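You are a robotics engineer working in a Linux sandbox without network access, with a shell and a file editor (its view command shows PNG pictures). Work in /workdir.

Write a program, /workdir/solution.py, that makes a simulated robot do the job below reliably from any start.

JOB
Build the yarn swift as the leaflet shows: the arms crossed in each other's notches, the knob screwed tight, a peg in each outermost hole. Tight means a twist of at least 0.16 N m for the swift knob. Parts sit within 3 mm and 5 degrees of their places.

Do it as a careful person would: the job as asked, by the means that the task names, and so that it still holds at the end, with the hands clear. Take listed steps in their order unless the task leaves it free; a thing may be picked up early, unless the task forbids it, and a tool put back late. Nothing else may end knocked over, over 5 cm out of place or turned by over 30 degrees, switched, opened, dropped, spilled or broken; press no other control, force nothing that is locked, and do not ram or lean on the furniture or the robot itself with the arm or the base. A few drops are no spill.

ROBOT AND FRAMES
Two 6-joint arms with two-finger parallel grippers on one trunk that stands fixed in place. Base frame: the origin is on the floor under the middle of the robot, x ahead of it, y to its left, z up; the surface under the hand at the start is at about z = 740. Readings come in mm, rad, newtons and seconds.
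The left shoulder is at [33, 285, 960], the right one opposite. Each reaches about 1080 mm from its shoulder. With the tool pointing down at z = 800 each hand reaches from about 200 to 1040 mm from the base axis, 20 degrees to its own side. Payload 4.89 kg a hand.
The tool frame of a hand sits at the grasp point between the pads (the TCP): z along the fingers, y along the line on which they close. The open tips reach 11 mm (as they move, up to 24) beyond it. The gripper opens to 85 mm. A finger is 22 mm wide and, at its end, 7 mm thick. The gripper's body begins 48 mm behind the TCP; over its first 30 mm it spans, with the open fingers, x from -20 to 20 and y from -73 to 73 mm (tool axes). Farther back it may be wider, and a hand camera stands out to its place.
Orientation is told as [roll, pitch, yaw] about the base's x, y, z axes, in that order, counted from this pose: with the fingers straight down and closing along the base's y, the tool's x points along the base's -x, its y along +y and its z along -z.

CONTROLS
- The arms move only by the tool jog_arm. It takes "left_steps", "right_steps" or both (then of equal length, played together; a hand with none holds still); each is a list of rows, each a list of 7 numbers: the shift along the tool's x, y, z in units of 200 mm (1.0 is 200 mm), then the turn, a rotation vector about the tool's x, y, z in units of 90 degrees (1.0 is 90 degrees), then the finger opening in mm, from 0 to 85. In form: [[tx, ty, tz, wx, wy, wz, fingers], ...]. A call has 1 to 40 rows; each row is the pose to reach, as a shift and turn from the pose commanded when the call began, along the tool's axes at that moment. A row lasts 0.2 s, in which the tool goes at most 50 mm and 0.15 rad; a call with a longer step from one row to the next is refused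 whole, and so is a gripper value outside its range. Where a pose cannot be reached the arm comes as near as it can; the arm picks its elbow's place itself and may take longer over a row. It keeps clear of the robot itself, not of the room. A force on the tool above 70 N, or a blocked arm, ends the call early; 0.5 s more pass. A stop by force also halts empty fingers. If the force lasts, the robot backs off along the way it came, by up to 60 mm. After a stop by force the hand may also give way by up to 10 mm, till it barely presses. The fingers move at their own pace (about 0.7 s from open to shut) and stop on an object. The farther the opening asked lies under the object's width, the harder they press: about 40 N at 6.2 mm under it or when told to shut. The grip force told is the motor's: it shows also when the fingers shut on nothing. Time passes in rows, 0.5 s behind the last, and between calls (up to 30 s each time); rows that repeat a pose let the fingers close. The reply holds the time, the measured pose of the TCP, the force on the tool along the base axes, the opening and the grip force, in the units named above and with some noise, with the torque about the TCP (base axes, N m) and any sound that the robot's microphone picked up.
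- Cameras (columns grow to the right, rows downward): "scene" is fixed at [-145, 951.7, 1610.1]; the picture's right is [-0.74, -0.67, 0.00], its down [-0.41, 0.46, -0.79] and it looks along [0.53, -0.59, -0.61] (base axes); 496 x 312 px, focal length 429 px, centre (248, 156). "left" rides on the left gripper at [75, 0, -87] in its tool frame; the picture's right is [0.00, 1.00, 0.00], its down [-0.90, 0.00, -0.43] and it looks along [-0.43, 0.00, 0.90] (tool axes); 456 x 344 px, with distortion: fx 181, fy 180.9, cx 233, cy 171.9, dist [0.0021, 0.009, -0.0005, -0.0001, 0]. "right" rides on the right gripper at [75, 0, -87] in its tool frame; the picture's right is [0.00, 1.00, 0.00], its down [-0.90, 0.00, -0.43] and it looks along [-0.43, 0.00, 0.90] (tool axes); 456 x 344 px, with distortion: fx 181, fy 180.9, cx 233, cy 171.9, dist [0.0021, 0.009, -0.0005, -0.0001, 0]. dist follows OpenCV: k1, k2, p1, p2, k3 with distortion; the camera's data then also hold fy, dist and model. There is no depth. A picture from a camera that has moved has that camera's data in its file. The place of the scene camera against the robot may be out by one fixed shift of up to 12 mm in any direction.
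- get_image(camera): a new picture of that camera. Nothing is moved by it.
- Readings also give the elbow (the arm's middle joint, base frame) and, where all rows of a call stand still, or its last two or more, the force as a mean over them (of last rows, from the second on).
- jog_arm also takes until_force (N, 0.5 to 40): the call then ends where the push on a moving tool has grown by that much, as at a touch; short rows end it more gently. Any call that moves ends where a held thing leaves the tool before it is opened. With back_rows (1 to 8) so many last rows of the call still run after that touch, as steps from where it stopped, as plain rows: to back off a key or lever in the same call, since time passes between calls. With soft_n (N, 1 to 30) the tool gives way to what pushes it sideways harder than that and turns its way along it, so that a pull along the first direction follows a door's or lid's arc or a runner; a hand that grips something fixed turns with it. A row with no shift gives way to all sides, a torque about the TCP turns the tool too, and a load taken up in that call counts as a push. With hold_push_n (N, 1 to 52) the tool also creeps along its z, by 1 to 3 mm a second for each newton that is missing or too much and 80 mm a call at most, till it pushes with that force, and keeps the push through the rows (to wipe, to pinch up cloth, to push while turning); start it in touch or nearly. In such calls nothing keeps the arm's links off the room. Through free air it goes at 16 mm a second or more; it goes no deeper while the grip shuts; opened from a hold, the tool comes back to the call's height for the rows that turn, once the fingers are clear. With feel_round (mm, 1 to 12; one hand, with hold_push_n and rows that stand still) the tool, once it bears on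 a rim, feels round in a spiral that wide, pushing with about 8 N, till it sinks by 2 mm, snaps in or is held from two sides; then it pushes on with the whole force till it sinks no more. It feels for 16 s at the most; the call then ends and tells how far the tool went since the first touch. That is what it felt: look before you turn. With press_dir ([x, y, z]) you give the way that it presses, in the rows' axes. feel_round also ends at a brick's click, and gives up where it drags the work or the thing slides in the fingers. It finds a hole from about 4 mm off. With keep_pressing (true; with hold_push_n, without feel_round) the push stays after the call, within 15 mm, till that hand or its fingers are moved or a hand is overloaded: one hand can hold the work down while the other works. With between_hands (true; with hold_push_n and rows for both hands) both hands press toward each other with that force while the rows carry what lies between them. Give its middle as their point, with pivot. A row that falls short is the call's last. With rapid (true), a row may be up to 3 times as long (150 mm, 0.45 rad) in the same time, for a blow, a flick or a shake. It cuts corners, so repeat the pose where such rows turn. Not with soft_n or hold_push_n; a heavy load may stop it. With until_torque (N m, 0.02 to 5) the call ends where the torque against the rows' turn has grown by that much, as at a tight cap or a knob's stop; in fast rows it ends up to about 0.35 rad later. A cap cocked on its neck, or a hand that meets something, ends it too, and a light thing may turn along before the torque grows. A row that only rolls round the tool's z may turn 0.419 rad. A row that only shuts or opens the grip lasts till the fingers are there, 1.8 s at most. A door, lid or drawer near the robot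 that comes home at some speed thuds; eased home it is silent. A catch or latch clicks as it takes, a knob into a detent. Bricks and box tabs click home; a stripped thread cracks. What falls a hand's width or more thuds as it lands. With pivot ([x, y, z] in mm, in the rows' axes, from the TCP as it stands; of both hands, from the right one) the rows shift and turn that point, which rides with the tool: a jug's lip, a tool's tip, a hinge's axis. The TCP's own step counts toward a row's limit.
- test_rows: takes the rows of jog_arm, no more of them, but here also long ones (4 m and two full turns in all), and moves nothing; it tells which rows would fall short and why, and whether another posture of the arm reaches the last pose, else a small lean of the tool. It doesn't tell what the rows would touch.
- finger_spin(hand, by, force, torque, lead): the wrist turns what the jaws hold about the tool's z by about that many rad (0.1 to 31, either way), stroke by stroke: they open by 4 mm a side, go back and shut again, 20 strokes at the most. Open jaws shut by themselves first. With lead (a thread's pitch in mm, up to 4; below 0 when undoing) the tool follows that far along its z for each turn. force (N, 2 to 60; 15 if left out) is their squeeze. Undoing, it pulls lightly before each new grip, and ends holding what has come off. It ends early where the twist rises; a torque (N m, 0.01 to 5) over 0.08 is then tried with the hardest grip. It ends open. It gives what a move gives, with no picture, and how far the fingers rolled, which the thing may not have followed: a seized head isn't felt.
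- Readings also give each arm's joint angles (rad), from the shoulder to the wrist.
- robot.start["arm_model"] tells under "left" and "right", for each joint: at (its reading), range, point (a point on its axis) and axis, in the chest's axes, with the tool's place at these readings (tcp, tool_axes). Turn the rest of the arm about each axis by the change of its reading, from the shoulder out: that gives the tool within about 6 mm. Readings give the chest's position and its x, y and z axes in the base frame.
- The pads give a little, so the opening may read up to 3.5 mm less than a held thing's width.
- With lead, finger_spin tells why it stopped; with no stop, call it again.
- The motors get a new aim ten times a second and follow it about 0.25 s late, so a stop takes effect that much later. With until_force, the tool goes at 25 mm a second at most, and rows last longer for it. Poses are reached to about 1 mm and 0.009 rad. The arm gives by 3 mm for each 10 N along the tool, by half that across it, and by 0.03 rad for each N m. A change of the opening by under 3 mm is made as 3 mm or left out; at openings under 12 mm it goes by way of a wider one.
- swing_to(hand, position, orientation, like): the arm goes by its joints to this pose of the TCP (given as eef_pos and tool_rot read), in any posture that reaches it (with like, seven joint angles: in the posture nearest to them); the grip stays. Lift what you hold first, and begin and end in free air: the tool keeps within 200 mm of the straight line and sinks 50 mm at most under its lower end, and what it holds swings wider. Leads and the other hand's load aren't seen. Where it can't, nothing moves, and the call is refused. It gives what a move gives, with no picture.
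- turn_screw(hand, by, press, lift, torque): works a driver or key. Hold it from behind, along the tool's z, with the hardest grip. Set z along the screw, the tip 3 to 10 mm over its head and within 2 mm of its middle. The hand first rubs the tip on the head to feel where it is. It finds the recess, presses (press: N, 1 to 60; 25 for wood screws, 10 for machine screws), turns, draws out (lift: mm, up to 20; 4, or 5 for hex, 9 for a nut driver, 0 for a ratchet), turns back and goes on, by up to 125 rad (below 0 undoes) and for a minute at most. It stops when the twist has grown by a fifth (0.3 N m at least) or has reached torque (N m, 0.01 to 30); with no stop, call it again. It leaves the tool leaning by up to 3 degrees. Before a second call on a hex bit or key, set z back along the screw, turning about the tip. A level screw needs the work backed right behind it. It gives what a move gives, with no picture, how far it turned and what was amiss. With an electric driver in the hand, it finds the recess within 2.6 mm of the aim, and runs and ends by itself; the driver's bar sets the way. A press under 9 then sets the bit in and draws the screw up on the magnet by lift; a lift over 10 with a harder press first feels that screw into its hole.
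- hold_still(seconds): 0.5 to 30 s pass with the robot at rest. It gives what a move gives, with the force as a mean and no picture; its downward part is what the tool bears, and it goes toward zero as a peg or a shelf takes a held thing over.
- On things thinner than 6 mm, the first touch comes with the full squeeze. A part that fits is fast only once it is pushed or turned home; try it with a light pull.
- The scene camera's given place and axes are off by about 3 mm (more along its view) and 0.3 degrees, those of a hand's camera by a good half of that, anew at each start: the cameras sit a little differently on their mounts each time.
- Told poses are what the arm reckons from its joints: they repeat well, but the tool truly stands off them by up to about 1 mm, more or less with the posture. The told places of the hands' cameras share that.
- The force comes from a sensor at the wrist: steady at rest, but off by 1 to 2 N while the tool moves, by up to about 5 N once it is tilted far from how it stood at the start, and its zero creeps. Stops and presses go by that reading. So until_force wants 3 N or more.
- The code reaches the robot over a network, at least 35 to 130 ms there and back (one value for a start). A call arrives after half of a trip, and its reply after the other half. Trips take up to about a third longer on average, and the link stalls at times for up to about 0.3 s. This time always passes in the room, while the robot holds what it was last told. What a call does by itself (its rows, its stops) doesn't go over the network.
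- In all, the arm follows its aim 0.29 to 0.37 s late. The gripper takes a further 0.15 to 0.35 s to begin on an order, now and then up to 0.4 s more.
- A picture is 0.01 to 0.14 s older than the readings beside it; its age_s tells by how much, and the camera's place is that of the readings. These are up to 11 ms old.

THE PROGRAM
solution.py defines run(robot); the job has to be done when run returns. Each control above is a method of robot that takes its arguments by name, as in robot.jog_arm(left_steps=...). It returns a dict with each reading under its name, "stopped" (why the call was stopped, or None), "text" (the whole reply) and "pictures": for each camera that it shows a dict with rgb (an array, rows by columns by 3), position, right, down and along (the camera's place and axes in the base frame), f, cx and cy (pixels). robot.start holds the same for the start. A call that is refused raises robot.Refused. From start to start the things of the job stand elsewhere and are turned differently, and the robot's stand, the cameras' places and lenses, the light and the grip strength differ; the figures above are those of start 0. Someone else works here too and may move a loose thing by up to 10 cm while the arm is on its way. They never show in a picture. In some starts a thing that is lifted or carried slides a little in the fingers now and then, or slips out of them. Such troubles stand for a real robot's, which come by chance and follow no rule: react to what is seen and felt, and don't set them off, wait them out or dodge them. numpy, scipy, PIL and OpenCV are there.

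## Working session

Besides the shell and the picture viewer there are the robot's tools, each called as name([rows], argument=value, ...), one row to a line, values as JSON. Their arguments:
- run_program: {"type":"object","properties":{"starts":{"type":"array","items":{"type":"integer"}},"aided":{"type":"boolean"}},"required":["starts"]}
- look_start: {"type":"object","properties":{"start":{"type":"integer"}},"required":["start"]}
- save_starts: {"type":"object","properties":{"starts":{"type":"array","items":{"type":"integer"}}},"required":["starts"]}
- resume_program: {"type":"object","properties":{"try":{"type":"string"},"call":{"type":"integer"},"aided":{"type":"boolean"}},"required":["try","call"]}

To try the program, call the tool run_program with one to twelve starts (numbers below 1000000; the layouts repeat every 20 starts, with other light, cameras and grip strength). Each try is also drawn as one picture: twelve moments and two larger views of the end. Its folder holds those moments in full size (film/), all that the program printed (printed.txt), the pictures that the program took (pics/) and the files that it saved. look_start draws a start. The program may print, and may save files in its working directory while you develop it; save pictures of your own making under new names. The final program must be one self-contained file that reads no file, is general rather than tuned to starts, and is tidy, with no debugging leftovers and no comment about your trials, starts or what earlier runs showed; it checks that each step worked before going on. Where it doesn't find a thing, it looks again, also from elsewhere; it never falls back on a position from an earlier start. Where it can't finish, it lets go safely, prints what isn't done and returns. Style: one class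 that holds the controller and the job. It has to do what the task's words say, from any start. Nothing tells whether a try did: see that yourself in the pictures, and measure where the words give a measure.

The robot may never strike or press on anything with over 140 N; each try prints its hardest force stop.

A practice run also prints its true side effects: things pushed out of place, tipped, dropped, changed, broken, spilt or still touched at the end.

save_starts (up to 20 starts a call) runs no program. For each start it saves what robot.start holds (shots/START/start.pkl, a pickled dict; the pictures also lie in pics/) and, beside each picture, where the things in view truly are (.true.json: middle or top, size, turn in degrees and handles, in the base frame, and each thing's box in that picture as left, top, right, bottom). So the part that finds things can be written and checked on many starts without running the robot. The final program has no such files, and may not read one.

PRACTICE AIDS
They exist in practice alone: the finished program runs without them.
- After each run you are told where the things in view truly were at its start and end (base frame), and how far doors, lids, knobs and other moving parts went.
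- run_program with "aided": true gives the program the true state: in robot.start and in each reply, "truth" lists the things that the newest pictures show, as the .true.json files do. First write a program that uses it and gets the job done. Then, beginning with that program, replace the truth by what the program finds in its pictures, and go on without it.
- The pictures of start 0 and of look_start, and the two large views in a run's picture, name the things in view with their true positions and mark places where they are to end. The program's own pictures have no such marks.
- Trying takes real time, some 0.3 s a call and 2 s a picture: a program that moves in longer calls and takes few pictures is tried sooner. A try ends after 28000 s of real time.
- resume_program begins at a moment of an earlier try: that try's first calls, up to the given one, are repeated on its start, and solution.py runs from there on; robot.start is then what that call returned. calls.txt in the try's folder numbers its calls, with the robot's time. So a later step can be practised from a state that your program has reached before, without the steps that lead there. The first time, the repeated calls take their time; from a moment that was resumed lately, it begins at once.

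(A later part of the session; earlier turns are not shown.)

```bash
cd /workdir; sed -n 1,600p src/c_job.py
```

```text
# ---------------------------------------------------------------- the job

HANDS = ("left", "right")
ARM_BASES = {"left": np.array([60.0, 420.0]), "right": np.array([60.0, -420.0])}
REACH = 860                            # from a hand to the base of its own arm, at most
ELBOW_ROOM = 320                       # from a hand to the base of the other arm, at least
WALL_ROOM = 170                        # from a wrist to the wall behind the table, at least
EASY_YAW, GREATEST_YAW = 2.25, 3.0
WHOLE_TABLE = ((600, 0), (400, 680))   # the middle and the half sizes of the area that is searched
WRIST_YAWS = np.radians(np.arange(-120, 121, 15))
GREATEST_LEAN = 0.8                    # of the fingers from straight down
SLIGHT_SKEW = 0.3                      # a roll of an arm that the closing fingers put right
TIGHT_PLAY, WIDE_PLAY = 10, 18         # how much wider than a thing the fingers open
PASSING_OFFSET = -50                   # where along an arm each hand holds it in passing it over

UPRIGHT = ("foot", "block")
ARMS = ("lower", "upper")
PEGS = tuple(f"peg {number}" for number in range(1, 5))
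SEATS = {"bush": 45, "lower": 57, "upper": 57, "washer": 75, "knob": 88.5}    # undersides over the table
SPINDLE_TOP = 93
KNOB_HOME = 81                         # the knob's underside once it is screwed down
THREAD_PITCH = 1.25
KNOB_TORQUE = 0.24
PEG_RADIUS = 160                       # from the spindle to the outermost holes
PEG_DEPTH = 16
HOLES = tuple(product(ARMS, (-1, 1)))
STEPS = ("foot", *SEATS, "tightening", *PEGS, "last look")
TRIES = 8


class Setback(Exception):
    """Something went wrong that a new attempt may mend."""


def usual_hand(name):
    return "left" if name in ("foot", *ARMS) else "right"


def other_hand(hand):
    return HANDS[1 - HANDS.index(hand)]


def spans(hand, places):
    """How far these places are from the base of the hand's arm and from that of the other arm."""
    return [np.linalg.norm(places - ARM_BASES[side], axis=-1) for side in (hand, other_hand(hand))]


def strain(hand, places, margin=0):
    """How far these places lie outside a hand's working area: too far off, or too near the other arm."""
    own, other = spans(hand, places)
    return np.maximum(own - REACH + margin, ELBOW_ROOM + margin - other).clip(0)


def crowding(room):
    """The cost of working with only so much room round the gripper."""
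    return 20 * (6 - room).clip(0) + 500 * (room < 1) - np.minimum(room, 30)


def twisting(tools):
    """The cost of turning the wrist to these tool poses."""
    yaws = np.abs([yaw_of(tool) for tool in tools])
    return 1.5 * yaws + 40 * (yaws > EASY_YAW)


def downward(x, y, z, yaw=0.0, pitch=0.0):
    """A tool pose with the fingers down; a positive pitch raises the camera's side."""
    return level(x, y, z, yaw) @ DOWN @ pose_of(turn=(0, pitch, 0))


def raised(pose, height):
    return pose_of(UP * height) @ pose


def at_least(pose, z):
    """A pose, raised to this height if it is lower."""
    return raised(pose, max(0, z - pose[2, 3]))


def descent(pose):
    """The last part of the way straight down to a pose."""
    return [raised(pose, height) for height in (45, 30, 15, 0)]


def distance(one, other):
    return np.linalg.norm(one[:3, 3] - other[:3, 3])


def angle_between(one, other):
    return np.linalg.norm(turn_of(inverse(one) @ other))


def unlikeness(one, other):
    return distance(one, other) + 100 * angle_between(one, other)


def lean_of(name, held):
    """How far the underside of a held thing is turned from the fingers' direction toward the camera."""
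    return np.arctan(-held[2, 0] / held[0, 0]) if name in ARMS else np.arctan2(-held[0, 2], -held[2, 2])


def arm_grasp(quarters, offset, flip):
    """In an arm's own frame, a tool pose on the side that is on top when it is rolled so far."""
    shape = SHAPES["lower"]
    upright = pose_of(shape.middle, (-quarters * np.pi / 2, 0, 0))
    return upright @ level(0, 0, 0, flip) @ pose_of((offset, 0, shape.depth + 6 * (quarters % 2))) @ DOWN


def proper_offset(name, quarters):
    """Where along its length an arm is held to be seated or, if it is rolled, to be passed over."""
    return PASSING_OFFSET if quarters else SHAPES[name].hold[0]


def misplacement(name, held):
    """How far from its proper place between the pads a part is held."""
    if name in ARMS:
        return abs(held[0, 3] - proper_offset(name, quarters_of(DOWN @ held)))
    return np.linalg.norm(place(held, shape_of(name).hold) - UP * shape_of(name).depth)


def well_held(name, held):
    """Whether work can go on with this hold, without laying the part down first."""
    if name in ARMS and abs(skew_of(DOWN @ held)) > SLIGHT_SKEW:
        return False
    return misplacement(name, held) < 19 and -0.3 < lean_of(name, held) < (GREATEST_LEAN + 0.1 if name in PEGS else 0.5)


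def between(start, end, share):
    """A pose on the way; the wrist goes round by way of its middle position."""
    first, last = (inverse(level(*pose[:3, 3], yaw_of(pose))) @ pose for pose in (start, end))
    lean = first @ pose_of(turn=share * turn_of(inverse(first) @ last))
    return level(*(start + share * (end - start))[:3, 3], yaw_of(start) + share * (yaw_of(end) - yaw_of(start))) @ lean


def path(poses, stride, turn):
    """Evenly spaced poses along straight lines through the given ones."""
    steps = []
    for start, end in zip(poses, poses[1:]):
        level_turn = abs(yaw_of(end) - yaw_of(start))
        lean = angle_between(level(0, 0, 0, yaw_of(end) - yaw_of(start)) @ start, end)
        count = int(np.ceil(max(distance(start, end) / stride, 1.1 * np.hypot(level_turn, lean) / turn) - 1e-6))
        steps += [between(start, end, (k + 1) / count) for k in range(count)]
    return steps or [poses[-1]]


def middle_of(name, pose):
    return place(pose, shape_of(name).middle)


def bulk_of(poses):
    """The points that things take up, given their poses by name."""
    return np.vstack([np.empty((0, 3)), *(place(pose, shape_of(name).bulk) for name, pose in poses.items())])


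def gap(points, pose, boxes):
    """The least distance from the points to boxes that are given in the frame of a pose; negative inside them."""
    local = place(inverse(pose), points)[:, None]
    outside = np.maximum(boxes[..., 0] - local, local - boxes[..., 1])
    return (np.linalg.norm(outside.clip(0), axis=-1) + outside.max(-1).clip(None, 0)).min(initial=1e3)


def tips_height(tool, width):
    return place(tool, lattice((-11, 11), (-width / 2, width / 2), [fingertip(width)]))[:, 2].min()


def lifted_clear(tool, width, floor):
    """Keeps the finger tips above a floor, first by sliding the pads along what they hold."""
    slope, sunk = tool[2, 0], max(0, floor - tips_height(tool, width))
    tool = tool @ pose_of((np.clip(sunk * slope / (slope ** 2 + 1e-3), -8, 8), 0, 0))
    return raised(tool, max(0, floor - tips_height(tool, width)))


def grasps(name, pose):
    """The tool poses that would hold a thing that lies at a pose."""
    shape, tilt = shape_of(name), tilt_of(pose)
    if name in ARMS:
        quarters, skew = quarters_of(pose), skew_of(pose)
        square, deeper = rolled(pose, -skew), pose_of(UP * 13 * abs(skew))
        return [square @ arm_grasp(quarters, offset, flip) @ deeper
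                for offset in (proper_offset(name, quarters), -70, 70, -100, 100) for flip in (0, np.pi)]
    if np.sin(tilt) < 0.15:
        yaws, pitches = WRIST_YAWS, (0, 0.12, 0.25, 0.45) if tilt < 1 else (0, GREATEST_LEAN)
    else:
        yaws = np.arctan2(pose[1, 2], pose[0, 2]) + np.array([0, np.pi])
        pitches = np.unique(np.clip((-0.4, 0, 0.4, GREATEST_LEAN), -tilt, tilt))
    hold, floor = place(pose, shape.hold), max(TABLE + 0.8, place(pose, shape.bulk)[:, 2].min() - 2.5)
    shifts = (0, -14, 14, -32, 32) if name in PEGS and tilt > 1 else (0, -7, 7)
    variants = [(shift, floor) for shift in shifts] + [(0, max(floor, hold[2] - 4))]
    tools = [(level(*hold, yaw) @ downward(shift, 0, 0, 0, pitch) @ pose_of(-UP * shape.depth), lowest)
             for yaw, pitch, (shift, lowest) in product(yaws, pitches, variants)]
    return [lifted_clear(tool, shape.width, lowest) for tool, lowest in tools]


def awkwardness(name, pose, tools):
    """The cost of the hold that each of these grasps gives on a thing at a pose."""
    shape, costs = shape_of(name), []
    for held in (inverse(tool) @ pose for tool in tools):
        lean, off = abs(lean_of(name, held)), misplacement(name, held)
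        grazed = name not in PEGS and place(held, shape.hold)[2] > fingertip(shape.width) - 0.5
        costs.append(100 * min(lean, 0.3) + 60 * lean + 2 * min(off, 10) + 0.3 * off
                     + 200 * grazed + 40 * (not well_held(name, held)))
    return np.array(costs)


class SwiftBuilder:
    """Drives both hands, keeps track of where things are, and takes the steps of the leaflet."""

    def __init__(self, robot):
        self.robot, self.reading = robot, robot.start
        self.aim = {hand: self.measured(hand) for hand in HANDS}
        self.opening = dict.fromkeys(HANDS, 85.0)
        self.told_mount = {hand: inverse(self.aim[hand]) @ camera_pose(robot.start["pictures"][hand]) for hand in HANDS}
        self.mount = dict(self.told_mount)
        self.calibrated = set()
        self.load = dict.fromkeys(HANDS)    # what each hand holds, and its pose in the tool frame
        self.at = {}                        # the poses of the things that are not held
        self.astray = set()                 # the things that have to be looked for again
        self.done = set()
        self.table = self.wall = None       # the table's edges, and the x of its far one
        self.clutter = None                 # places on the table that something unknown covers
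        self.direction = None               # the yaw that the lower arm is to get
        self.holes = {}                     # for each peg, its arm and which end of it
        self.failed_grasps = []

    # ---- moving

    def measured(self, hand):
        pose = pose_of(self.reading[hand + "_eef_pos"])
        pose[:3, :3] = Rotation.from_euler("xyz", self.reading[hand + "_tool_rot"]).as_matrix()
        return pose @ DOWN

    def rows(self, hand, poses):
        """The rows that lead through the poses; their turns go on past a half turn without a jump."""
        rows, turn = [], np.zeros(3)
        for pose in poses:
            shift, last = inverse(self.aim[hand]) @ pose, turn
            turn = turn_of(shift)
            if turn @ last < -4:
                turn *= 1 - 2 * np.pi / np.linalg.norm(turn)
            rows.append(np.r_[shift[:3, 3] / 200, turn / (np.pi / 2), self.opening[hand]].tolist())
        return {hand + "_steps": rows}

    def move(self, hand, *poses, opening=None, stride=45, **options):
        """Moves a hand straight through the poses. Returns whether it got there."""
        if opening is not None:
            self.opening[hand] = opening
        steps = path([self.aim[hand], *poses], stride, 0.145) + [poses[-1]] if poses else [self.aim[hand]]
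        for first in range(0, len(steps), 40):
            batch = steps[first:first + 40]
            self.reading = self.robot.jog_arm(**self.rows(hand, batch), **options)
            now = self.measured(hand)
            arrived = not self.reading["stopped"] and distance(now, batch[-1]) < 6
            self.aim[hand] = between(batch[-1], now, 0.35 if poses and not options else 0) if arrived else now
            self.check_hold(hand)
            if not arrived:
                return False
        return True

    def holds(self, hand, name):
        """Whether the fingers stand as far apart as a thing is wide; an arm may be held at any roll."""
        least, most = (18, 35) if name in ARMS else 2 * [shape_of(name).width]
        slipped = "left the tool" in (self.reading["stopped"] or "")
        return not slipped and least - 5 < self.reading[hand + "_opening"] < most + 3

    def check_hold(self, hand):
        load = self.load[hand]
        if load and not self.holds(hand, load.name):
            self.load[hand], self.at[load.name] = None, self.aim[hand] @ load.pose
            self.astray.add(load.name)
            raise Setback(f"the {load.name} is not in the fingers")

    def feel(self, hand, pose, force):
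        """Moves gently to a pose and returns how far short of it something was touched."""
        self.move(hand, pose, stride=5, until_force=force)
        return distance(self.measured(hand), pose)

    def follows(self, hand, poses):
        """Whether the arm can take the hand through these poses."""
        steps = path([self.aim[hand], *poses], 300, 0.9)
        return "fall short" not in self.robot.test_rows(**self.rows(hand, steps))["text"]

    def reaches(self, hand, pose, above=0):
        """Whether the hand can come down to a pose from that far above it."""
        wrist = place(pose, (0, 0, -140))[:2]
        own, other = spans(hand, wrist)
        cramped = other < ELBOW_ROOM - 15 or wrist[0] > self.wall - WALL_ROOM
        if cramped or own > REACH + 60 or abs(yaw_of(pose)) > GREATEST_YAW:
            return False
        self.make_way(hand)
        start = at_least(self.aim[hand], min(pose[2, 3] + above, 920))
        return self.follows(hand, [start, raised(pose, above), pose])

    def obstacles(self, *ignored):
        return bulk_of({name: pose for name, pose in self.at.items() if name not in self.astray.union(ignored)})

    def clearance(self, hand, poses, points, opening=None):
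        """How near the hand with its load, or an empty one at this opening, comes to the points at any of the poses."""
        load, least = None if opening else self.load[hand], 100.0
        boxes = gripper_boxes(load.width if load else opening or self.opening[hand])
        if load:
            bulk = shape_of(load.name).bulk
            hull = np.stack([bulk.min(0), bulk.max(0)], -1)[None]
        for pose in poses:
            near = points[np.linalg.norm(points[:, :2] - pose[:2, 3], axis=1) < 330]
            least = min(least, gap(near, pose, boxes), gap(near, pose @ load.pose, hull) if load else least)
        return least

    def rooms(self, hand, poses, points, opening=None):
        return np.array([self.clearance(hand, descent(pose), points, opening) for pose in poses])

    def headroom(self, hand, pose):
        """How far the finger tips and the load are above the table at a pose."""
        load = self.load[hand]
        lowest = place(pose @ load.pose, shape_of(load.name).bulk)[:, 2].min() if load else np.inf
        return min(lowest, tips_height(pose, load.width if load else self.opening[hand])) - TABLE

    def route(self, hand, goal):
        """The lowest way to a pose that keeps clear of all that is known: up, across and down."""
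        start, points, ways = self.aim[hand], self.obstacles(), []
        if np.linalg.norm((goal - start)[:2, 3]) + 100 * angle_between(start, goal) < 6:
            return [goal]
        low, high = sorted((start[2, 3], goal[2, 3]))
< truncated lines 324-331 >
...    if room <= 14:
                    ways.append((room, across + [goal]))
                elif self.follows(hand, across + [goal]):
                    return across + [goal]
        for room, way in sorted(ways, key=lambda way: -way[0]):
            if room > 1 and self.follows(hand, way):
                return way
        raise Setback(f"the {hand} hand has no clear way")

    def travel(self, hand, goal, opening=None):
        self.make_way(hand)
        if not self.move(hand, *self.route(hand, goal), opening=opening):
            raise Setback(f"the {hand} hand was held up on its way")

    def park(self, hand):
        rest = downward(330, ARM_BASES[hand][1] * 1.45, 1040)
        if distance(self.aim[hand], rest) > 20:
            self.move(hand, *self.route(hand, rest))

    def make_way(self, hand):
        self.park(other_hand(hand))

    def choose(self, hand, poses, points, above, costs=0.0, opening=None):
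        """Of several tool poses, one in reach with room round it that takes little turning, and that room."""
        room = self.rooms(hand, poses, points, opening)
        turning = np.abs([yaw_of(pose) - yaw_of(self.aim[hand]) for pose in poses])
        for index in np.argsort(costs + 1.5 * turning + twisting(poses) + crowding(room))[:90]:
            if self.reaches(hand, poses[index], above):
                return poses[index], room[index]
        raise Setback(f"a place is out of the {hand} hand's reach")

    # ---- seeing

    def look(self, hand):
        picture = self.robot.get_image(camera=hand)["pictures"][hand]
        return make_view(picture, self.measured(hand), self.mount[hand], self.reading[hand + "_opening"])

    def without(self, view, names):
        for name in set(names) & set(self.at) - self.astray:
            view = masked(view, shape_of(name).pieces, self.at[name])
        return view

    def survey(self, rows=(430, 640), height=1100):
        """Pictures of the whole table from both hands; the one that is farther in moves first."""
        views, lanes = [], {"left": 250, "right": -280}
        for hand in HANDS:
            self.move(hand, at_least(self.aim[hand], 1040))
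        for x in rows:
            for hand in sorted(HANDS, key=lambda hand: -abs(self.aim[hand][1, 3] - 2 * lanes[hand])):
                self.move(hand, downward(x, lanes[hand], height), opening=85)
                views.append(self.look(hand))
        return views

    def circle(self, hand, x, y, stations):
        """Pictures of a place from all round; a station is a yaw, a height and a step toward the camera."""
        views = []
        for yaw, height, step in stations:
            goals = (downward(x, y, TABLE + height + extra, yaw) @ pose_of((step, 0, 0)) for extra in (0, 40, 80))
            goal = next((goal for goal in goals if self.clearance(hand, [goal], self.obstacles(), 85) > 10), None)
            if goal is not None and self.reaches(hand, goal):
                self.travel(hand, goal, opening=85)
                views.append(self.look(hand))
        return views

    def inset(self, points):
        """How far inside the table's edges the points lie."""
        return -(points[..., :2] @ self.table[:, :2].T + self.table[:, 2]).max(-1)

    def spot(self, views, name, middle, span, z=TABLE, avoid=(), false_leads=()):
        """The best match for a thing in an area of the table: its rough pose and the score."""
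        shape, filled = shape_of(name), [PEGS.index(peg) for peg in self.in_block()]
        pattern = block_pattern(SOCKETS[filled]) if name == "block" and filled else shape.pattern
        found = match(views, pattern, shape.yaws, middle, np.array(span), z, cell=2.0 if shape.spacing < 2 else 3.0)
        score = found.score.ravel() - 0.02 * (30 - self.inset(found.places)).clip(0)
        score -= found.places[:, 0] > self.wall - WALL_ROOM + 20
        if "leaflet" in self.at:
            behind = place(inverse(self.at["leaflet"]), found.places)
            score -= np.where(np.abs(behind[:, 1]) < 220, 1.0, 0.003 * behind[:, 0]) * (behind[:, 0] > 0)
        for other in set(avoid) & set(self.at):
            offset = np.abs(place(inverse(self.at[other]), found.places)[:, :2])
            score -= (offset < (shape_of(other).bulk[:, 0].max(), 28)).all(1)
        for lead in false_leads:
            score -= np.linalg.norm(found.places[:, :2] - lead, axis=1) < 50
        best = score.argmax()
        return Record(pose=level(*found.places[best], found.yaw.ravel()[best]), score=score[best])

    def take_stock(self):
        """Finds the table and everything on it, from further places too if something is missing."""
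        views, xs, ys = [], np.arange(150, 1100, 5.0), np.arange(-900, 900, 5.0)
        places = lattice(xs, ys, [TABLE])[:, :2]
        for rows, height in (((430, 640), 1100), ((530, 740), 1060), ((360, 600), 1140)):
            views += self.survey(rows, height)
            bare = np.max([chart([view], "table", TABLE, xs, ys)[0] for view in views], axis=0) > 0.5
            top = places[cv2.morphologyEx(bare.astype(np.uint8), cv2.MORPH_OPEN, np.ones((7, 7))).ravel() > 0]
            self.table, self.wall, self.at, missing = ConvexHull(top).equations, top[:, 0].max(), {}, []
            for name in ("leaflet", "foot", *ARMS, "block", "board", "bush", "washer", "knob"):
                lookalikes = {"upper": ["lower"], "board": ["block"]}.get(name, ())
                found = self.spot(views, name, *WHOLE_TABLE, TABLE + 16 * (name == "washer"), lookalikes)
                if found.score > 0.5:
                    self.at[name] = found.pose
                elif name != "board":
                    missing.append(name)
            if not missing:
                break
        else:
            raise Setback("not found: " + ", ".join(missing))
        self.at.update({peg: self.socket(peg) for peg in PEGS})
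        if np.less(*(max(notch_depth(view, self.at[name]) for view in views) for name in ARMS)):
            self.at["lower"], self.at["upper"] = self.at["upper"], self.at["lower"]
        covered = places[~bare.ravel()]
        self.clutter = covered[cKDTree(self.obstacles()[:, :2]).query(covered)[0] > 20]

    def socket(self, peg):
        return level(*place(self.at["block"], (SOCKETS[PEGS.index(peg)], 0, 7)))

    def in_block(self):
        """The pegs that still stand in their sockets."""
        known = set(self.at) - self.astray
        return [peg for peg in PEGS if peg in known and distance(self.at[peg], self.socket(peg)) < 5]

    def note(self, name, pose):
        """Keeps a thing's new pose; what stands on it goes along."""
        riders = self.in_block() if name == "block" else self.done & set(self.at) - {name} if name == "foot" else []
        if name == "block":
            pose = pose @ level(0, 0, 0, np.pi * round((yaw_of(self.at[name]) - yaw_of(pose)) / np.pi))
        if name == "foot":
            pose = level(*pose[:2, 3], TABLE)
        for rider in riders:
            self.at[rider] = pose @ inverse(self.at[name]) @ self.at[rider]
        self.at[name] = pose
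        self.astray.discard(name)

    def in_front_of(self, name, z):
        """The things that may hide a thing whose underside is at this height, or be taken for it."""
        if name == "block":
            return self.in_block() + list(self.cross())
        alike = ARMS if name in ARMS else PEGS if name in PEGS else ()
        above = [part for part in self.done if part in self.at and self.at[part][2, 3] > z + 3]
        return {*alike, *above} - {name}

    def measure(self, view, name):
        """Fits a thing that is about where it was to a view. Returns False if the view shows that it is not."""
        shape, pose = shape_of(name), self.at[name]
        whole, view = view, self.without(view, self.in_front_of(name, place(pose, shape.bulk)[:, 2].min()))
        if len(outline(view, shape, pose)[0]) < 0.35 * len(outline(whole, shape, pose)[0]):
            print(name, "hidden")  #D
            return True
        flat = name not in UPRIGHT and tilt_of(pose) < 0.02 and pose[2, 3] < TABLE + 17
        spread = (4, 4, 4 * flat, 0, 0, 0.04)
        shifts = (0, -8, 8) if name in ARMS else (0,)
        found = best_fit([view], shape, [pose @ pose_of((shift, 0, 0)) for shift in shifts], spread, 7)
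        print(name, "measured", np.round(found.pose[:3, 3], 1), round(found.quality, 2))  #D
        if found.quality < shape.quality:
            return False
        if flat:
            pose, eye = found.pose, view.camera[:3, 3]
            support = min((TABLE, TABLE + 8, TABLE + 16), key=lambda z: abs(z - pose[2, 3]))
            pose[:3, 3] += (pose[:3, 3] - eye) * (support - pose[2, 3]) / (pose[2, 3] - eye[2])
            found = fit([view], shape, pose, (2, 2, 0, 0, 0, 0.04), 3)
        self.note(name, found.pose)
        return True

    def afloat(self, name, pose):
        """Whether a thing at this pose would be sunk in the table or have nothing to rest on."""
        bulk = place(pose, shape_of(name).bulk)
        height = bulk[:, 2].min() - TABLE
        return height < -5 or height > 6 and cKDTree(self.obstacles(name)).query(bulk)[0].min() > 9

    def leads(self, views, name, heights, *area, **options):
        """For each height at which a thing may lie, the views of what is there and its best match; best first."""
        leads = []
        for z in TABLE + np.array((0,) if name in UPRIGHT else heights):
            clear = [self.without(view, self.in_front_of(name, z)) for view in views]
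            leads.append(Record(views=clear, **vars(self.spot(clear, name, *area, z, **options))))
        return sorted(leads, key=lambda lead: -lead.score)

    def identify(self, views, name, near):
        """The best fit for a thing close to a place, however it lies and whatever it lies on."""
        shape, fits = shape_of(name), []
        shifts = (0, -12, 12, -24, 24) if name in ARMS else (0, -5, 5) if name in PEGS else (0,)
        leads = self.leads(views, name, (0, 9, 18, 36, 57, 66, 75), near, 60)[:3]
        if name in ARMS:
            fits.append(fit_arm(leads[0].views, shape, leads[0].pose))
            fits[0].quality -= 0.03
        for lead in leads:
            if name in UPRIGHT:
                fits += [fit([view], shape, lead.pose, (4, 4, 0, 0, 0, 0.05), 6) for view in lead.views]
                continue
            for tilt in shape.tilts:
                turns = [0] if np.sin(tilt) < 0.1 else (0, np.pi) if name in ARMS + PEGS else np.arange(12) * np.pi / 6
                for turn, shift, lean in product(turns, shifts, (0,) if name in ARMS else (0, 0.15)):
                    pose = resting(shape, lead.pose @ level(shift, 0, 0, turn), tilt)
                    found = fit(lead.views, shape, pose, (4, 4, 4, lean, lean, 0.15), 6)
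                    found.quality -= 0.07 * (lean > 0) + 0.25 * self.afloat(name, found.pose)
                    fits.append(found)
        found = max(fits, key=lambda found: found.quality)
        self.fits = fits  #D
        print(name, "identified", np.round(found.pose[:3, 3], 1), np.round(found.pose[:3, 2], 2), round(found.quality, 2))  #D
        return found

    def follow_leads(self, views, name, area, count, least):
        """Looks closely at so many matches in an area that score at least so much. Gives the thing's pose or None."""
        false_leads = []
        for _ in range(count):
            lead = self.leads(views, name, (0, 18, 72), *area, false_leads=false_leads)[0]
            print(name, "searched", np.round(lead.pose[:3, 3]), round(float(lead.score), 2))  #D
            if lead.score < least:
                break
            near, height = lead.pose[:2, 3], 200 if name in ARMS else 150
            close = self.circle(self.nearest_hand(near), *near, [(yaw, height, 0) for yaw in (1.8, 0, -1.8)])
            found = self.identify(close or views, name, near)
            if found.quality > 0.8 * shape_of(name).quality:
                return found.pose
            false_leads.append(near)
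        return None

    def search(self, name):
        """Looks for a thing that has left its place: round there, all over the table, and under the cross."""
        self.astray.add(name)
        last = self.at[name][:2, 3]
        for stage in ("near", "table") if name == "foot" else ("near", "table", "under"):
            hand = self.nearest_hand(last)
            if stage == "under" and not self.turn_cross(hand, lambda turn: 40 * min(abs(turn), 0.5)):
                break
            if stage == "table":
                views, area, count, least = self.survey((360, 540, 720)), WHOLE_TABLE, 4, 0.25
            else:
                views = self.circle(hand, *last, [(0, 280, 30), (1.2, 280, 30)])
                area, count, least = (last, 240), 2, 0.45
            if views and stage == "near" and self.mounted_arms():
                self.find_arm(views[-1], self.mounted_arms()[-1])
            print("stage", stage, end=" ")  #D
            pose = self.follow_leads(views, name, area, count, least) if views else None
            if pose is None and name in PEGS and shows_peg(views, self.socket(name)):
                pose = self.socket(name)
            if pose is not None:
                self.note(name, pose)
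                return
        raise Setback(f"the {name} was not found")

    def nearest_hand(self, xy):
        """A calibrated hand that can look at a place."""
        return min(self.calibrated or HANDS, key=lambda hand: np.linalg.norm(xy - ARM_BASES[hand]))

    def calibrate(self, hand):
        """Finds how the hand's camera really sits, from views of the foot's rim all round."""
        shape = SHAPES["foot"]
        self.locate(hand, "foot")
        x, y, _ = self.at["foot"][:3, 3]
        views = self.circle(hand, x, y, ((0, 135, 0), (-1.7, 135, 0), (-1.7, 250, -30), (1.7, 250, 40), (1.7, 135, 0)))
        if len(views) < 3:
            raise Setback(f"the {hand} hand cannot go round the foot")
        fits = [fit([view], shape, self.at["foot"], (5, 5, 3, 0, 0, 0), 8) for view in views]
        edges = [find_edges(view, shape, found.pose, 2) for view, found in zip(views, fits)]

        def mount(change):
            return self.told_mount[hand] @ pose_of(change[:3], change[3:6])

        def residuals(change):
            for edge in edges:
                edge.view.camera = edge.view.tool @ mount(change)
            foot = level(x + change[6], y + change[7], TABLE)
            return np.concatenate([misses(edge, foot) for edge in edges]) - change[8]

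        change, spread = np.zeros(9), np.array([2, 2, 3, 0.004, 0.004, 0.004, 5, 5, 0.2])
        weight = 0.1 * np.concatenate([edge.weight for edge in edges])
        for tolerance in (5, 1.5):
            change = solve(residuals, weight, spread, change, tolerance)
        if np.percentile(np.abs(residuals(change)), 75) > 0.8:
            raise Setback(f"the {hand} camera's views of the foot do not agree")
```

```bash
cd /workdir; sed -n 320,335p src/c_job.py; echo ......; sed -n 600,900p src/c_job.py
```

```text
        start, points, ways = self.aim[hand], self.obstacles(), []
        if np.linalg.norm((goal - start)[:2, 3]) + 100 * angle_between(start, goal) < 6:
            return [goal]
        low, high = sorted((start[2, 3], goal[2, 3]))
        for height in np.r_[np.arange(high, max(high + 1, 1090), 20), np.arange(high - 20, low, -20)]:
            first, last = at_least(start, height), at_least(goal, height)
            turned, moved = last.copy(), first.copy()
            turned[:3, 3], moved[:3, 3] = first[:3, 3], last[:3, 3]
            for across in ([first, last], [first, turned, last], [first, moved, last]):
                steps = path(across, 20, 0.1)
                room = min(self.clearance(hand, steps, points), *(self.headroom(hand, step) for step in steps))
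                if room <= 14:
                    ways.append((room, across + [goal]))
                elif self.follows(hand, across + [goal]):
                    return across + [goal]
        for room, way in sorted(ways, key=lambda way: -way[0]):
......
            raise Setback(f"the {hand} camera's views of the foot do not agree")
        self.mount[hand] = mount(change)
        self.calibrated.add(hand)
        self.note("foot", level(x + change[6], y + change[7], TABLE))

    def find_foot(self, view):
        """Measures the foot in a view. Returns whether it is about where it was."""
        view = self.without(view, self.in_front_of("foot", TABLE))
        found = fit([view], SHAPES["foot"], self.at["foot"], (3, 3, 0, 0, 0, 0), 6)
        print("foot seen", np.round(found.pose[:2, 3], 1), round(found.quality, 2))  #D
        if found.quality < SHAPES["foot"].quality:
            return False
        self.note("foot", found.pose)
        return True

    def find_arm(self, view, name):
        """Measures how far an arm on the spindle has turned. Returns whether it was made out."""
        view = self.without(view, self.done - {"foot", "bush", name})
        hub = level(*self.at["foot"][:2, 3], TABLE + SEATS[name], yaw_of(self.at[name]))
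        widest = 45 if "upper" in self.done else 90
        tips, spread, least = (0,), (0.7, 0.7, 0.4, 0.003, 0.006, 0.05), 0.71
        if "upper" in self.astray:    # it may have fallen on this arm, tipping it and hiding some of it
            tips, spread, least = (0, -0.1, 0.1), (1, 1, 3, 0.05, 0.05, 0.05), 0.62
        for turn in sorted(np.radians(np.arange(-widest, widest, 3)), key=abs):
            poses = [hub @ level(0, 0, 0, turn) @ pose_of(turn=(0, tip, 0)) for tip in tips]
            found = best_fit([view], SHAPES[name], poses, spread, 6)
            if found.quality > least:
                print(name, "seen", np.round((found.pose - hub)[:3, 3], 1), round(np.degrees(yaw_of(inverse(hub) @ found.pose)), 1), round(found.quality, 2))  #D
                self.at.update(self.cross(yaw_of(inverse(hub) @ found.pose)))
                self.at[name] = found.pose
                return True
        return False

    def mounted_arms(self):
        return [name for name in ARMS if name in self.done]

    def swing(self, turn):
        """The motion of a turn about the spindle."""
        hub = level(*self.at["foot"][:3, 3])
        return hub @ level(0, 0, 0, turn) @ inverse(hub)

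    def cross(self, turn=0.0):
        """The poses that the arms on the spindle and their pegs would have after a turn."""
        return {part: self.swing(turn) @ self.at[part] for part in ARMS + PEGS if part in self.done}

    def check_load(self, hand):
        """Finds where the load sits in the fingers. Returns the view without it."""
        view, load = self.look(hand), self.load[hand]
        shape, pads = shape_of(load.name), view.tool @ pose_of((0, 0, 15))
        pose = view.tool @ load.pose
        found = fit([view], shape, pose, (0.8, 1, 3, 0.003, 0.015, 0.003), 3, pads)
        slides = [pads @ pose_of((x, 0, z), (0, lean, 0)) @ inverse(pads) @ pose
                  for x, z in ((0, 0), (-3, 0), (3, 0), (0, 5)) for lean in (0, -0.1, 0.1)]
        slid = best_fit([view], shape, slides, (3, 1, 4, 0.06, 0.1, 0.01), 3, pads)
        print(load.name, "in hand", np.round((inverse(view.tool) @ found.pose)[:3, 3] - load.pose[:3, 3], 1), round(found.quality, 2),  #D
              np.round((inverse(view.tool) @ slid.pose)[:3, 3] - load.pose[:3, 3], 1), np.round(np.degrees((inverse(view.tool) @ slid.pose)[:2, 2]), 1), round(slid.quality, 2))  #D
        if slid.quality > found.quality + (0.025 if load.name in ARMS else 0.1):
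            found = slid
        load.pose, load.quality = inverse(view.tool) @ found.pose, found.quality
        return masked(view, shape.pieces, found.pose)

    # ---- handling

    def beside(self, name, *ignored):
        """The points of other things that the fingers could meet in grasping a thing."""
        points = self.obstacles(name, *ignored)
        return points[points[:, 2] > place(self.at[name], shape_of(name).bulk)[:, 2].min() + 2]

    def rated_grasps(self, name):
        """The grasps on a thing and their costs; those that have failed before cost more."""
        tools = grasps(name, self.at[name])
        failures = [sum(unlikeness(tool, failed) < 5 for failed in self.failed_grasps) for tool in tools]
        return tools, awkwardness(name, self.at[name], tools) + 60 * np.array(failures)

    def prospects(self, name):
        """The grasps on a thing, their costs, and the room that all but the cross leaves them."""
        tools, costs = self.rated_grasps(name)
        room = self.rooms(usual_hand(name), tools, self.beside(name, *self.cross()), shape_of(name).width + TIGHT_PLAY)
        return tools, costs + twisting(tools), room

    def hand_for(self, name):
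        """The hand on the thing's usual side, unless the other one reaches a much better grasp."""
        tools, costs, room = self.prospects(name)
        offers = [(cost + 100 * (hand != usual_hand(name)), hand, tool)
                  for hand in HANDS for tool, cost in zip(tools, costs + crowding(room))]
        for _, hand, tool in sorted(offers, key=lambda offer: offer[0]):
            if self.reaches(hand, tool, 100):
                return hand
        self.astray.add(name)
        raise Setback(f"the {name} is out of reach")

    def locate(self, hand, name):
        """Measures a thing from above and then from close by. Returns the grasp that the hand ends over."""
        width, confirmed = shape_of(name).width, False
        for _ in range(7):
            sought = "block" if name in self.in_block() else name
            for close, height in enumerate((130, 75 if name == "foot" else 62 if sought == "block" else 45)):
                before = self.at[name]
                tools, costs = self.rated_grasps(name)
                grasp, room = self.choose(hand, tools, self.beside(name), 100, costs, width + TIGHT_PLAY)
                print("grasp", np.round(grasp[:3, 3]), round(yaw_of(grasp), 2), round(lean_of(name, inverse(grasp) @ before), 2), round(room, 1), end=" ")  #D
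                if close and (room < 6 or not well_held(name, inverse(grasp) @ before)) and self.uncover(hand, name):
                    break
                trapped = close and room < 1 and name == "washer" and "upper" in self.done
                if trapped and self.prospects(name)[2].max() > 1:
                    self.take_off("upper")
                    break
                if close and room < -5:
                    self.astray.add(name)
                    raise Setback(f"there is no room to grasp the {name}")
                self.travel(hand, raised(grasp, height), width + (WIDE_PLAY if room > 10 else TIGHT_PLAY))
                if not self.measure(self.look(hand), sought) and not confirmed:
                    self.search(sought)
                    confirmed = np.linalg.norm(middle_of(name, self.at[name]) - middle_of(name, before)) < 4
                    break
            else:
                shift = (self.at[name] - before)[:3, 3]
                if np.linalg.norm(shift[:2]) < 5:
                    return min(grasps(name, self.at[name]), key=lambda tool: unlikeness(tool, pose_of(shift) @ grasp))
        raise Setback(f"the {name} could not be got at")

    def uncover(self, hand, name):
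        """Turns the cross if that allows a much better grasp on a thing. Returns whether it did."""
        if not self.mounted_arms():
            return False
        tools, costs, room = self.prospects(name)
        costs += [1000 * (free < -5 or not self.reaches(hand, tool, 100)) for tool, free in zip(tools, room)]

        def merit(turn):
            left = self.rooms(hand, tools, bulk_of(self.cross(turn)), shape_of(name).width + TIGHT_PLAY)
            return -0.1 * (costs + crowding(np.minimum(room, left))).min()

        return self.turn_cross(hand, merit)

    def take_off(self, name):
        """Lifts a part off the spindle again and lays it aside."""
        self.done.remove(name)
        hand = self.hand_for(name)
        self.pick(hand, name)
        self.put_down(hand)

    def turn_cross(self, hand, merit):
        """Leads the cross round to the turn of most merit that nothing blocks. Returns whether it did."""
        arms = self.mounted_arms()
        if not arms:
            return False
        others, merits = cKDTree(self.obstacles(*self.done)), {0.0: merit(0.0) + 3}
        for side in (-1, 1):
            for turn in side * np.arange(0.1, 1.2, 0.1):
                room = others.query(bulk_of(self.cross(turn)))[0].min()
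                if room < 9:
                    break
                merits[turn] = merit(turn) - abs(turn) - 0.5 * max(0, 18 - room)
        turn = max(merits, key=merits.get)
        print("turn cross", round(turn, 2), round(merits[0], 1), round(merits[turn], 1))  #D
        if not turn:
            return False
        for _ in range(2):
            forks = [self.at[name] @ level(side * 80, 0, 0, flip) @ pose_of(UP * 29) @ DOWN
                     for name, side, flip in product(arms, (-1, 1), (0, np.pi))]
            costs = np.array([100.0 * (abs(yaw_of(fork) + turn) > EASY_YAW) for fork in forks])
            fork, _ = self.choose(hand, forks, self.obstacles(*arms), 70, costs, 48)
            self.travel(hand, raised(fork, 70), 48)
            self.find_swift(hand, self.look(hand), arms[-1])
        if self.feel(hand, fork, 4) < 3:
            self.move(hand, opening=33)
            self.move(hand, *(self.swing(share * turn) @ fork for share in np.linspace(0.1, 1, 10)), until_force=8)
            self.at.update(self.cross(yaw_of(self.aim[hand]) - yaw_of(fork)))
            self.move(hand, opening=48)
        self.move(hand, raised(self.aim[hand], 70))
        self.find_swift(hand, self.look(hand), arms[-1])
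        return True

    def grip(self, hand, name, pose, grasp):
        """Feels its way into a grasp on a thing at a pose and shuts the fingers. Returns whether they hold it."""
        start, opening = self.aim[hand], self.opening[hand]
        if self.feel(hand, grasp, 6) < 3:
            self.move(hand, opening=0)
            held = inverse(grasp) @ pose
            held[::2, 3] = (inverse(self.measured(hand)) @ pose)[::2, 3]
            if name in ARMS and abs(skew_of(DOWN @ held)) <= SLIGHT_SKEW:
                held = rolled(held, -skew_of(DOWN @ held))
            if self.holds(hand, name):
                self.load[hand] = Record(name=name, pose=held, width=self.reading[hand + "_opening"] + 1, quality=1.0)
                return True
            self.move(hand, opening=opening)
        self.move(hand, start)
        return False

    def pick(self, hand, name):
        grasp = self.locate(hand, name)
        self.move(hand, raised(grasp, self.aim[hand][2, 3] - grasp[2, 3]))
        if not self.grip(hand, name, self.at[name], grasp):
            self.astray.add(name)
            self.failed_grasps.append(grasp)
            raise Setback(f"the fingers did not get hold of the {name}")
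        del self.at[name]
        self.move(hand, raised(self.aim[hand], 24), stride=8)
        self.draw_out(hand)

    def draw_out(self, hand):
        """Shifts the load level, out from under whatever is in the way of lifting it."""
        start, points = self.aim[hand], self.obstacles()
        needed = min(8, self.clearance(hand, [start], points) - 1)
        for shift in np.vstack([np.zeros(3), *(ring(radius, count=12) for radius in range(30, 241, 30))]):
            way = [pose_of(shift) @ start, pose_of(shift + 70 * UP) @ start]
            if self.clearance(hand, path([start, *way], 12, 1), points) > needed and self.follows(hand, way):
                print("draw out", shift.round())  #D
                if shift.any():
                    self.move(hand, way[0], stride=15)
                return

    def pass_over(self, giver):
        """Hands a rolled arm to the other hand, which takes it a quarter turn nearer to upright."""
        load, taker = self.load[giver], other_hand(giver)
        quarters, side = quarters_of(DOWN @ load.pose), np.sign(ARM_BASES[giver][1])
        taking = load.pose @ arm_grasp(quarters - np.sign(quarters), PASSING_OFFSET, np.pi * (load.pose[0, 0] < 0))
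        roll = pose_of(turn=(np.copysign(np.pi / 4, taking[1, 2]), 0, 0))
        self.travel(giver, downward(480, -side * PASSING_OFFSET, TABLE + 200, -side * np.pi / 2) @ roll)
        tool, back = self.measured(giver), pose_of((0, 0, -70))
        if not (self.move(taker, *self.route(taker, tool @ taking @ back), opening=65)
                and self.grip(taker, load.name, tool @ load.pose, tool @ taking)):
            raise Setback(f"the {load.name} could not be passed over")
        self.load[giver] = None
        self.move(giver, opening=55)
        self.move(giver, tool @ back)

    def release(self, hand):
        load, self.load[hand] = self.load[hand], None
        self.at[load.name] = self.measured(hand) @ load.pose
        self.move(hand, opening=shape_of(load.name).width + WIDE_PLAY)
        self.move(hand, raised(self.aim[hand], 65))

    def free_room(self, sites, *ignored):
        """How far each of these places on the table is from all that stands there."""
        return cKDTree(np.vstack([self.clutter, self.obstacles(*ignored)[:, :2]])).query(sites)[0]

    def resting_place(self, hand, tilt):
        """A tool pose that lays the load at this tilt on a free place, where it can be grasped well again."""
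        load = self.load[hand]
        shape, lean = shape_of(load.name), lean_of(load.name, load.pose)
        tool = downward(0, 0, 0, 0, np.clip(np.copysign(tilt, lean) - lean, -0.5, GREATEST_LEAN))
        tool = pose_of((-place(tool @ load.pose, shape.middle)[0], 0, -self.headroom(hand, tool))) @ tool
        regrasps = grasps(load.name, tool @ load.pose)
        regrasp = regrasps[awkwardness(load.name, tool @ load.pose, regrasps).argmin()]
        yaws = WRIST_YAWS[::2] if not tilt else (-0.5, 0, 0.5) if lean > 0 else (-2.1, 2.1)
        sites = lattice(np.arange(320, 760, 30), np.arange(-510, 511, 30), [0])[:, :2]
        costs = (110 - np.minimum(self.free_room(sites), self.inset(sites))).clip(0)
        costs += np.max([strain(user, sites, 140) + (360 - spans(user, sites)[0]).clip(0)
                         for user in (hand, usual_hand(load.name))], axis=0) / 2
        costs += 0.03 * np.linalg.norm(sites - self.aim[hand][:2, 3], axis=1)
        order, points = np.argsort(costs)[:40], self.obstacles()
        stands = [level(*sites[index], 0, yaw) for index in order for yaw in yaws]
        room = self.rooms(hand, [stand @ regrasp for stand in stands], points, shape.width + WIDE_PLAY)
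        costs = np.repeat(costs[order], len(yaws)) + crowding(room - 10)
        return self.choose(hand, [stand @ tool for stand in stands], points, 30, costs)[0]

    def put_down(self, hand):
        """Lays the load down as nearly upright as the hand can lean; an upright peg goes back to the block."""
        load = self.load[hand]
        name, tilts, lean = load.name, shape_of(load.name).tilts, abs(lean_of(load.name, load.pose))
        if name in PEGS and lean < 0.5:
            goals = [self.socket(name) @ level(0, 0, 0, yaw) @ inverse(load.pose) for yaw in WRIST_YAWS]
            goal, _ = self.choose(hand, goals, self.obstacles("block"), 30)
        else:
            tilt = next((tilt for tilt in tilts if lean - tilt < GREATEST_LEAN + 0.05), tilts[-1])
            goal = self.resting_place(hand, tilt)
        self.travel(hand, raised(goal, 30))
        self.feel(hand, raised(goal, -2), 4)
        self.release(hand)
        if name not in self.in_block():
            self.astray.add(name)

    # ---- the steps

    def plan(self, movable):
        """Chooses the foot's place and the lower arm's direction so that the cross has room."""
        here = self.at["foot"][:2, 3]
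        steps = np.arange(-260, 261, 10) if movable else [0]
        sites = here + lattice(steps, steps, [0])[:, :2]
        moves = np.linalg.norm(sites - here, axis=1)
        cost = (moves > 0) * (30 + 0.15 * moves + 4 * (100 - self.free_room(sites, "foot")).clip(0))
        cost += 4 * strain("left", sites, 50)

        def nearness(name, margin, direction):
            points = place(self.at[name], shape_of(name).bulk)
            points = points[np.abs(points[:, 2] - TABLE - 60) < 10] if name == "leaflet" else points
            offset = np.unique(np.round(points[:, :2] / 10), axis=0) * 10 - sites[:, None]
            along, across = np.abs(offset @ direction), offset @ (-direction[1], direction[0])
            room = np.hypot((along - 165).clip(0), across).min(1)
            return (margin - room).clip(0) + 0.02 * (2 * margin - room).clip(0)

        def bar_cost(direction):
            margins = {"leaflet": 55, "knob": 55, "washer": 55, **dict.fromkeys(PEGS, 65)}
            ends = np.array([sites + side * PEG_RADIUS * direction for side in (-1, 1)])
            exposure = 3 * strain("right", ends, 10) + 0.4 * (50 - self.inset(ends)).clip(0)
            return sum(2 * nearness(name, margin, direction) for name, margin in margins.items()) + exposure.sum(0)

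        yaws = np.radians(np.arange(0, 180, 5))
        directions = np.c_[np.cos(yaws), np.sin(yaws)]
        bars = np.array([bar_cost(direction) for direction in directions])
```

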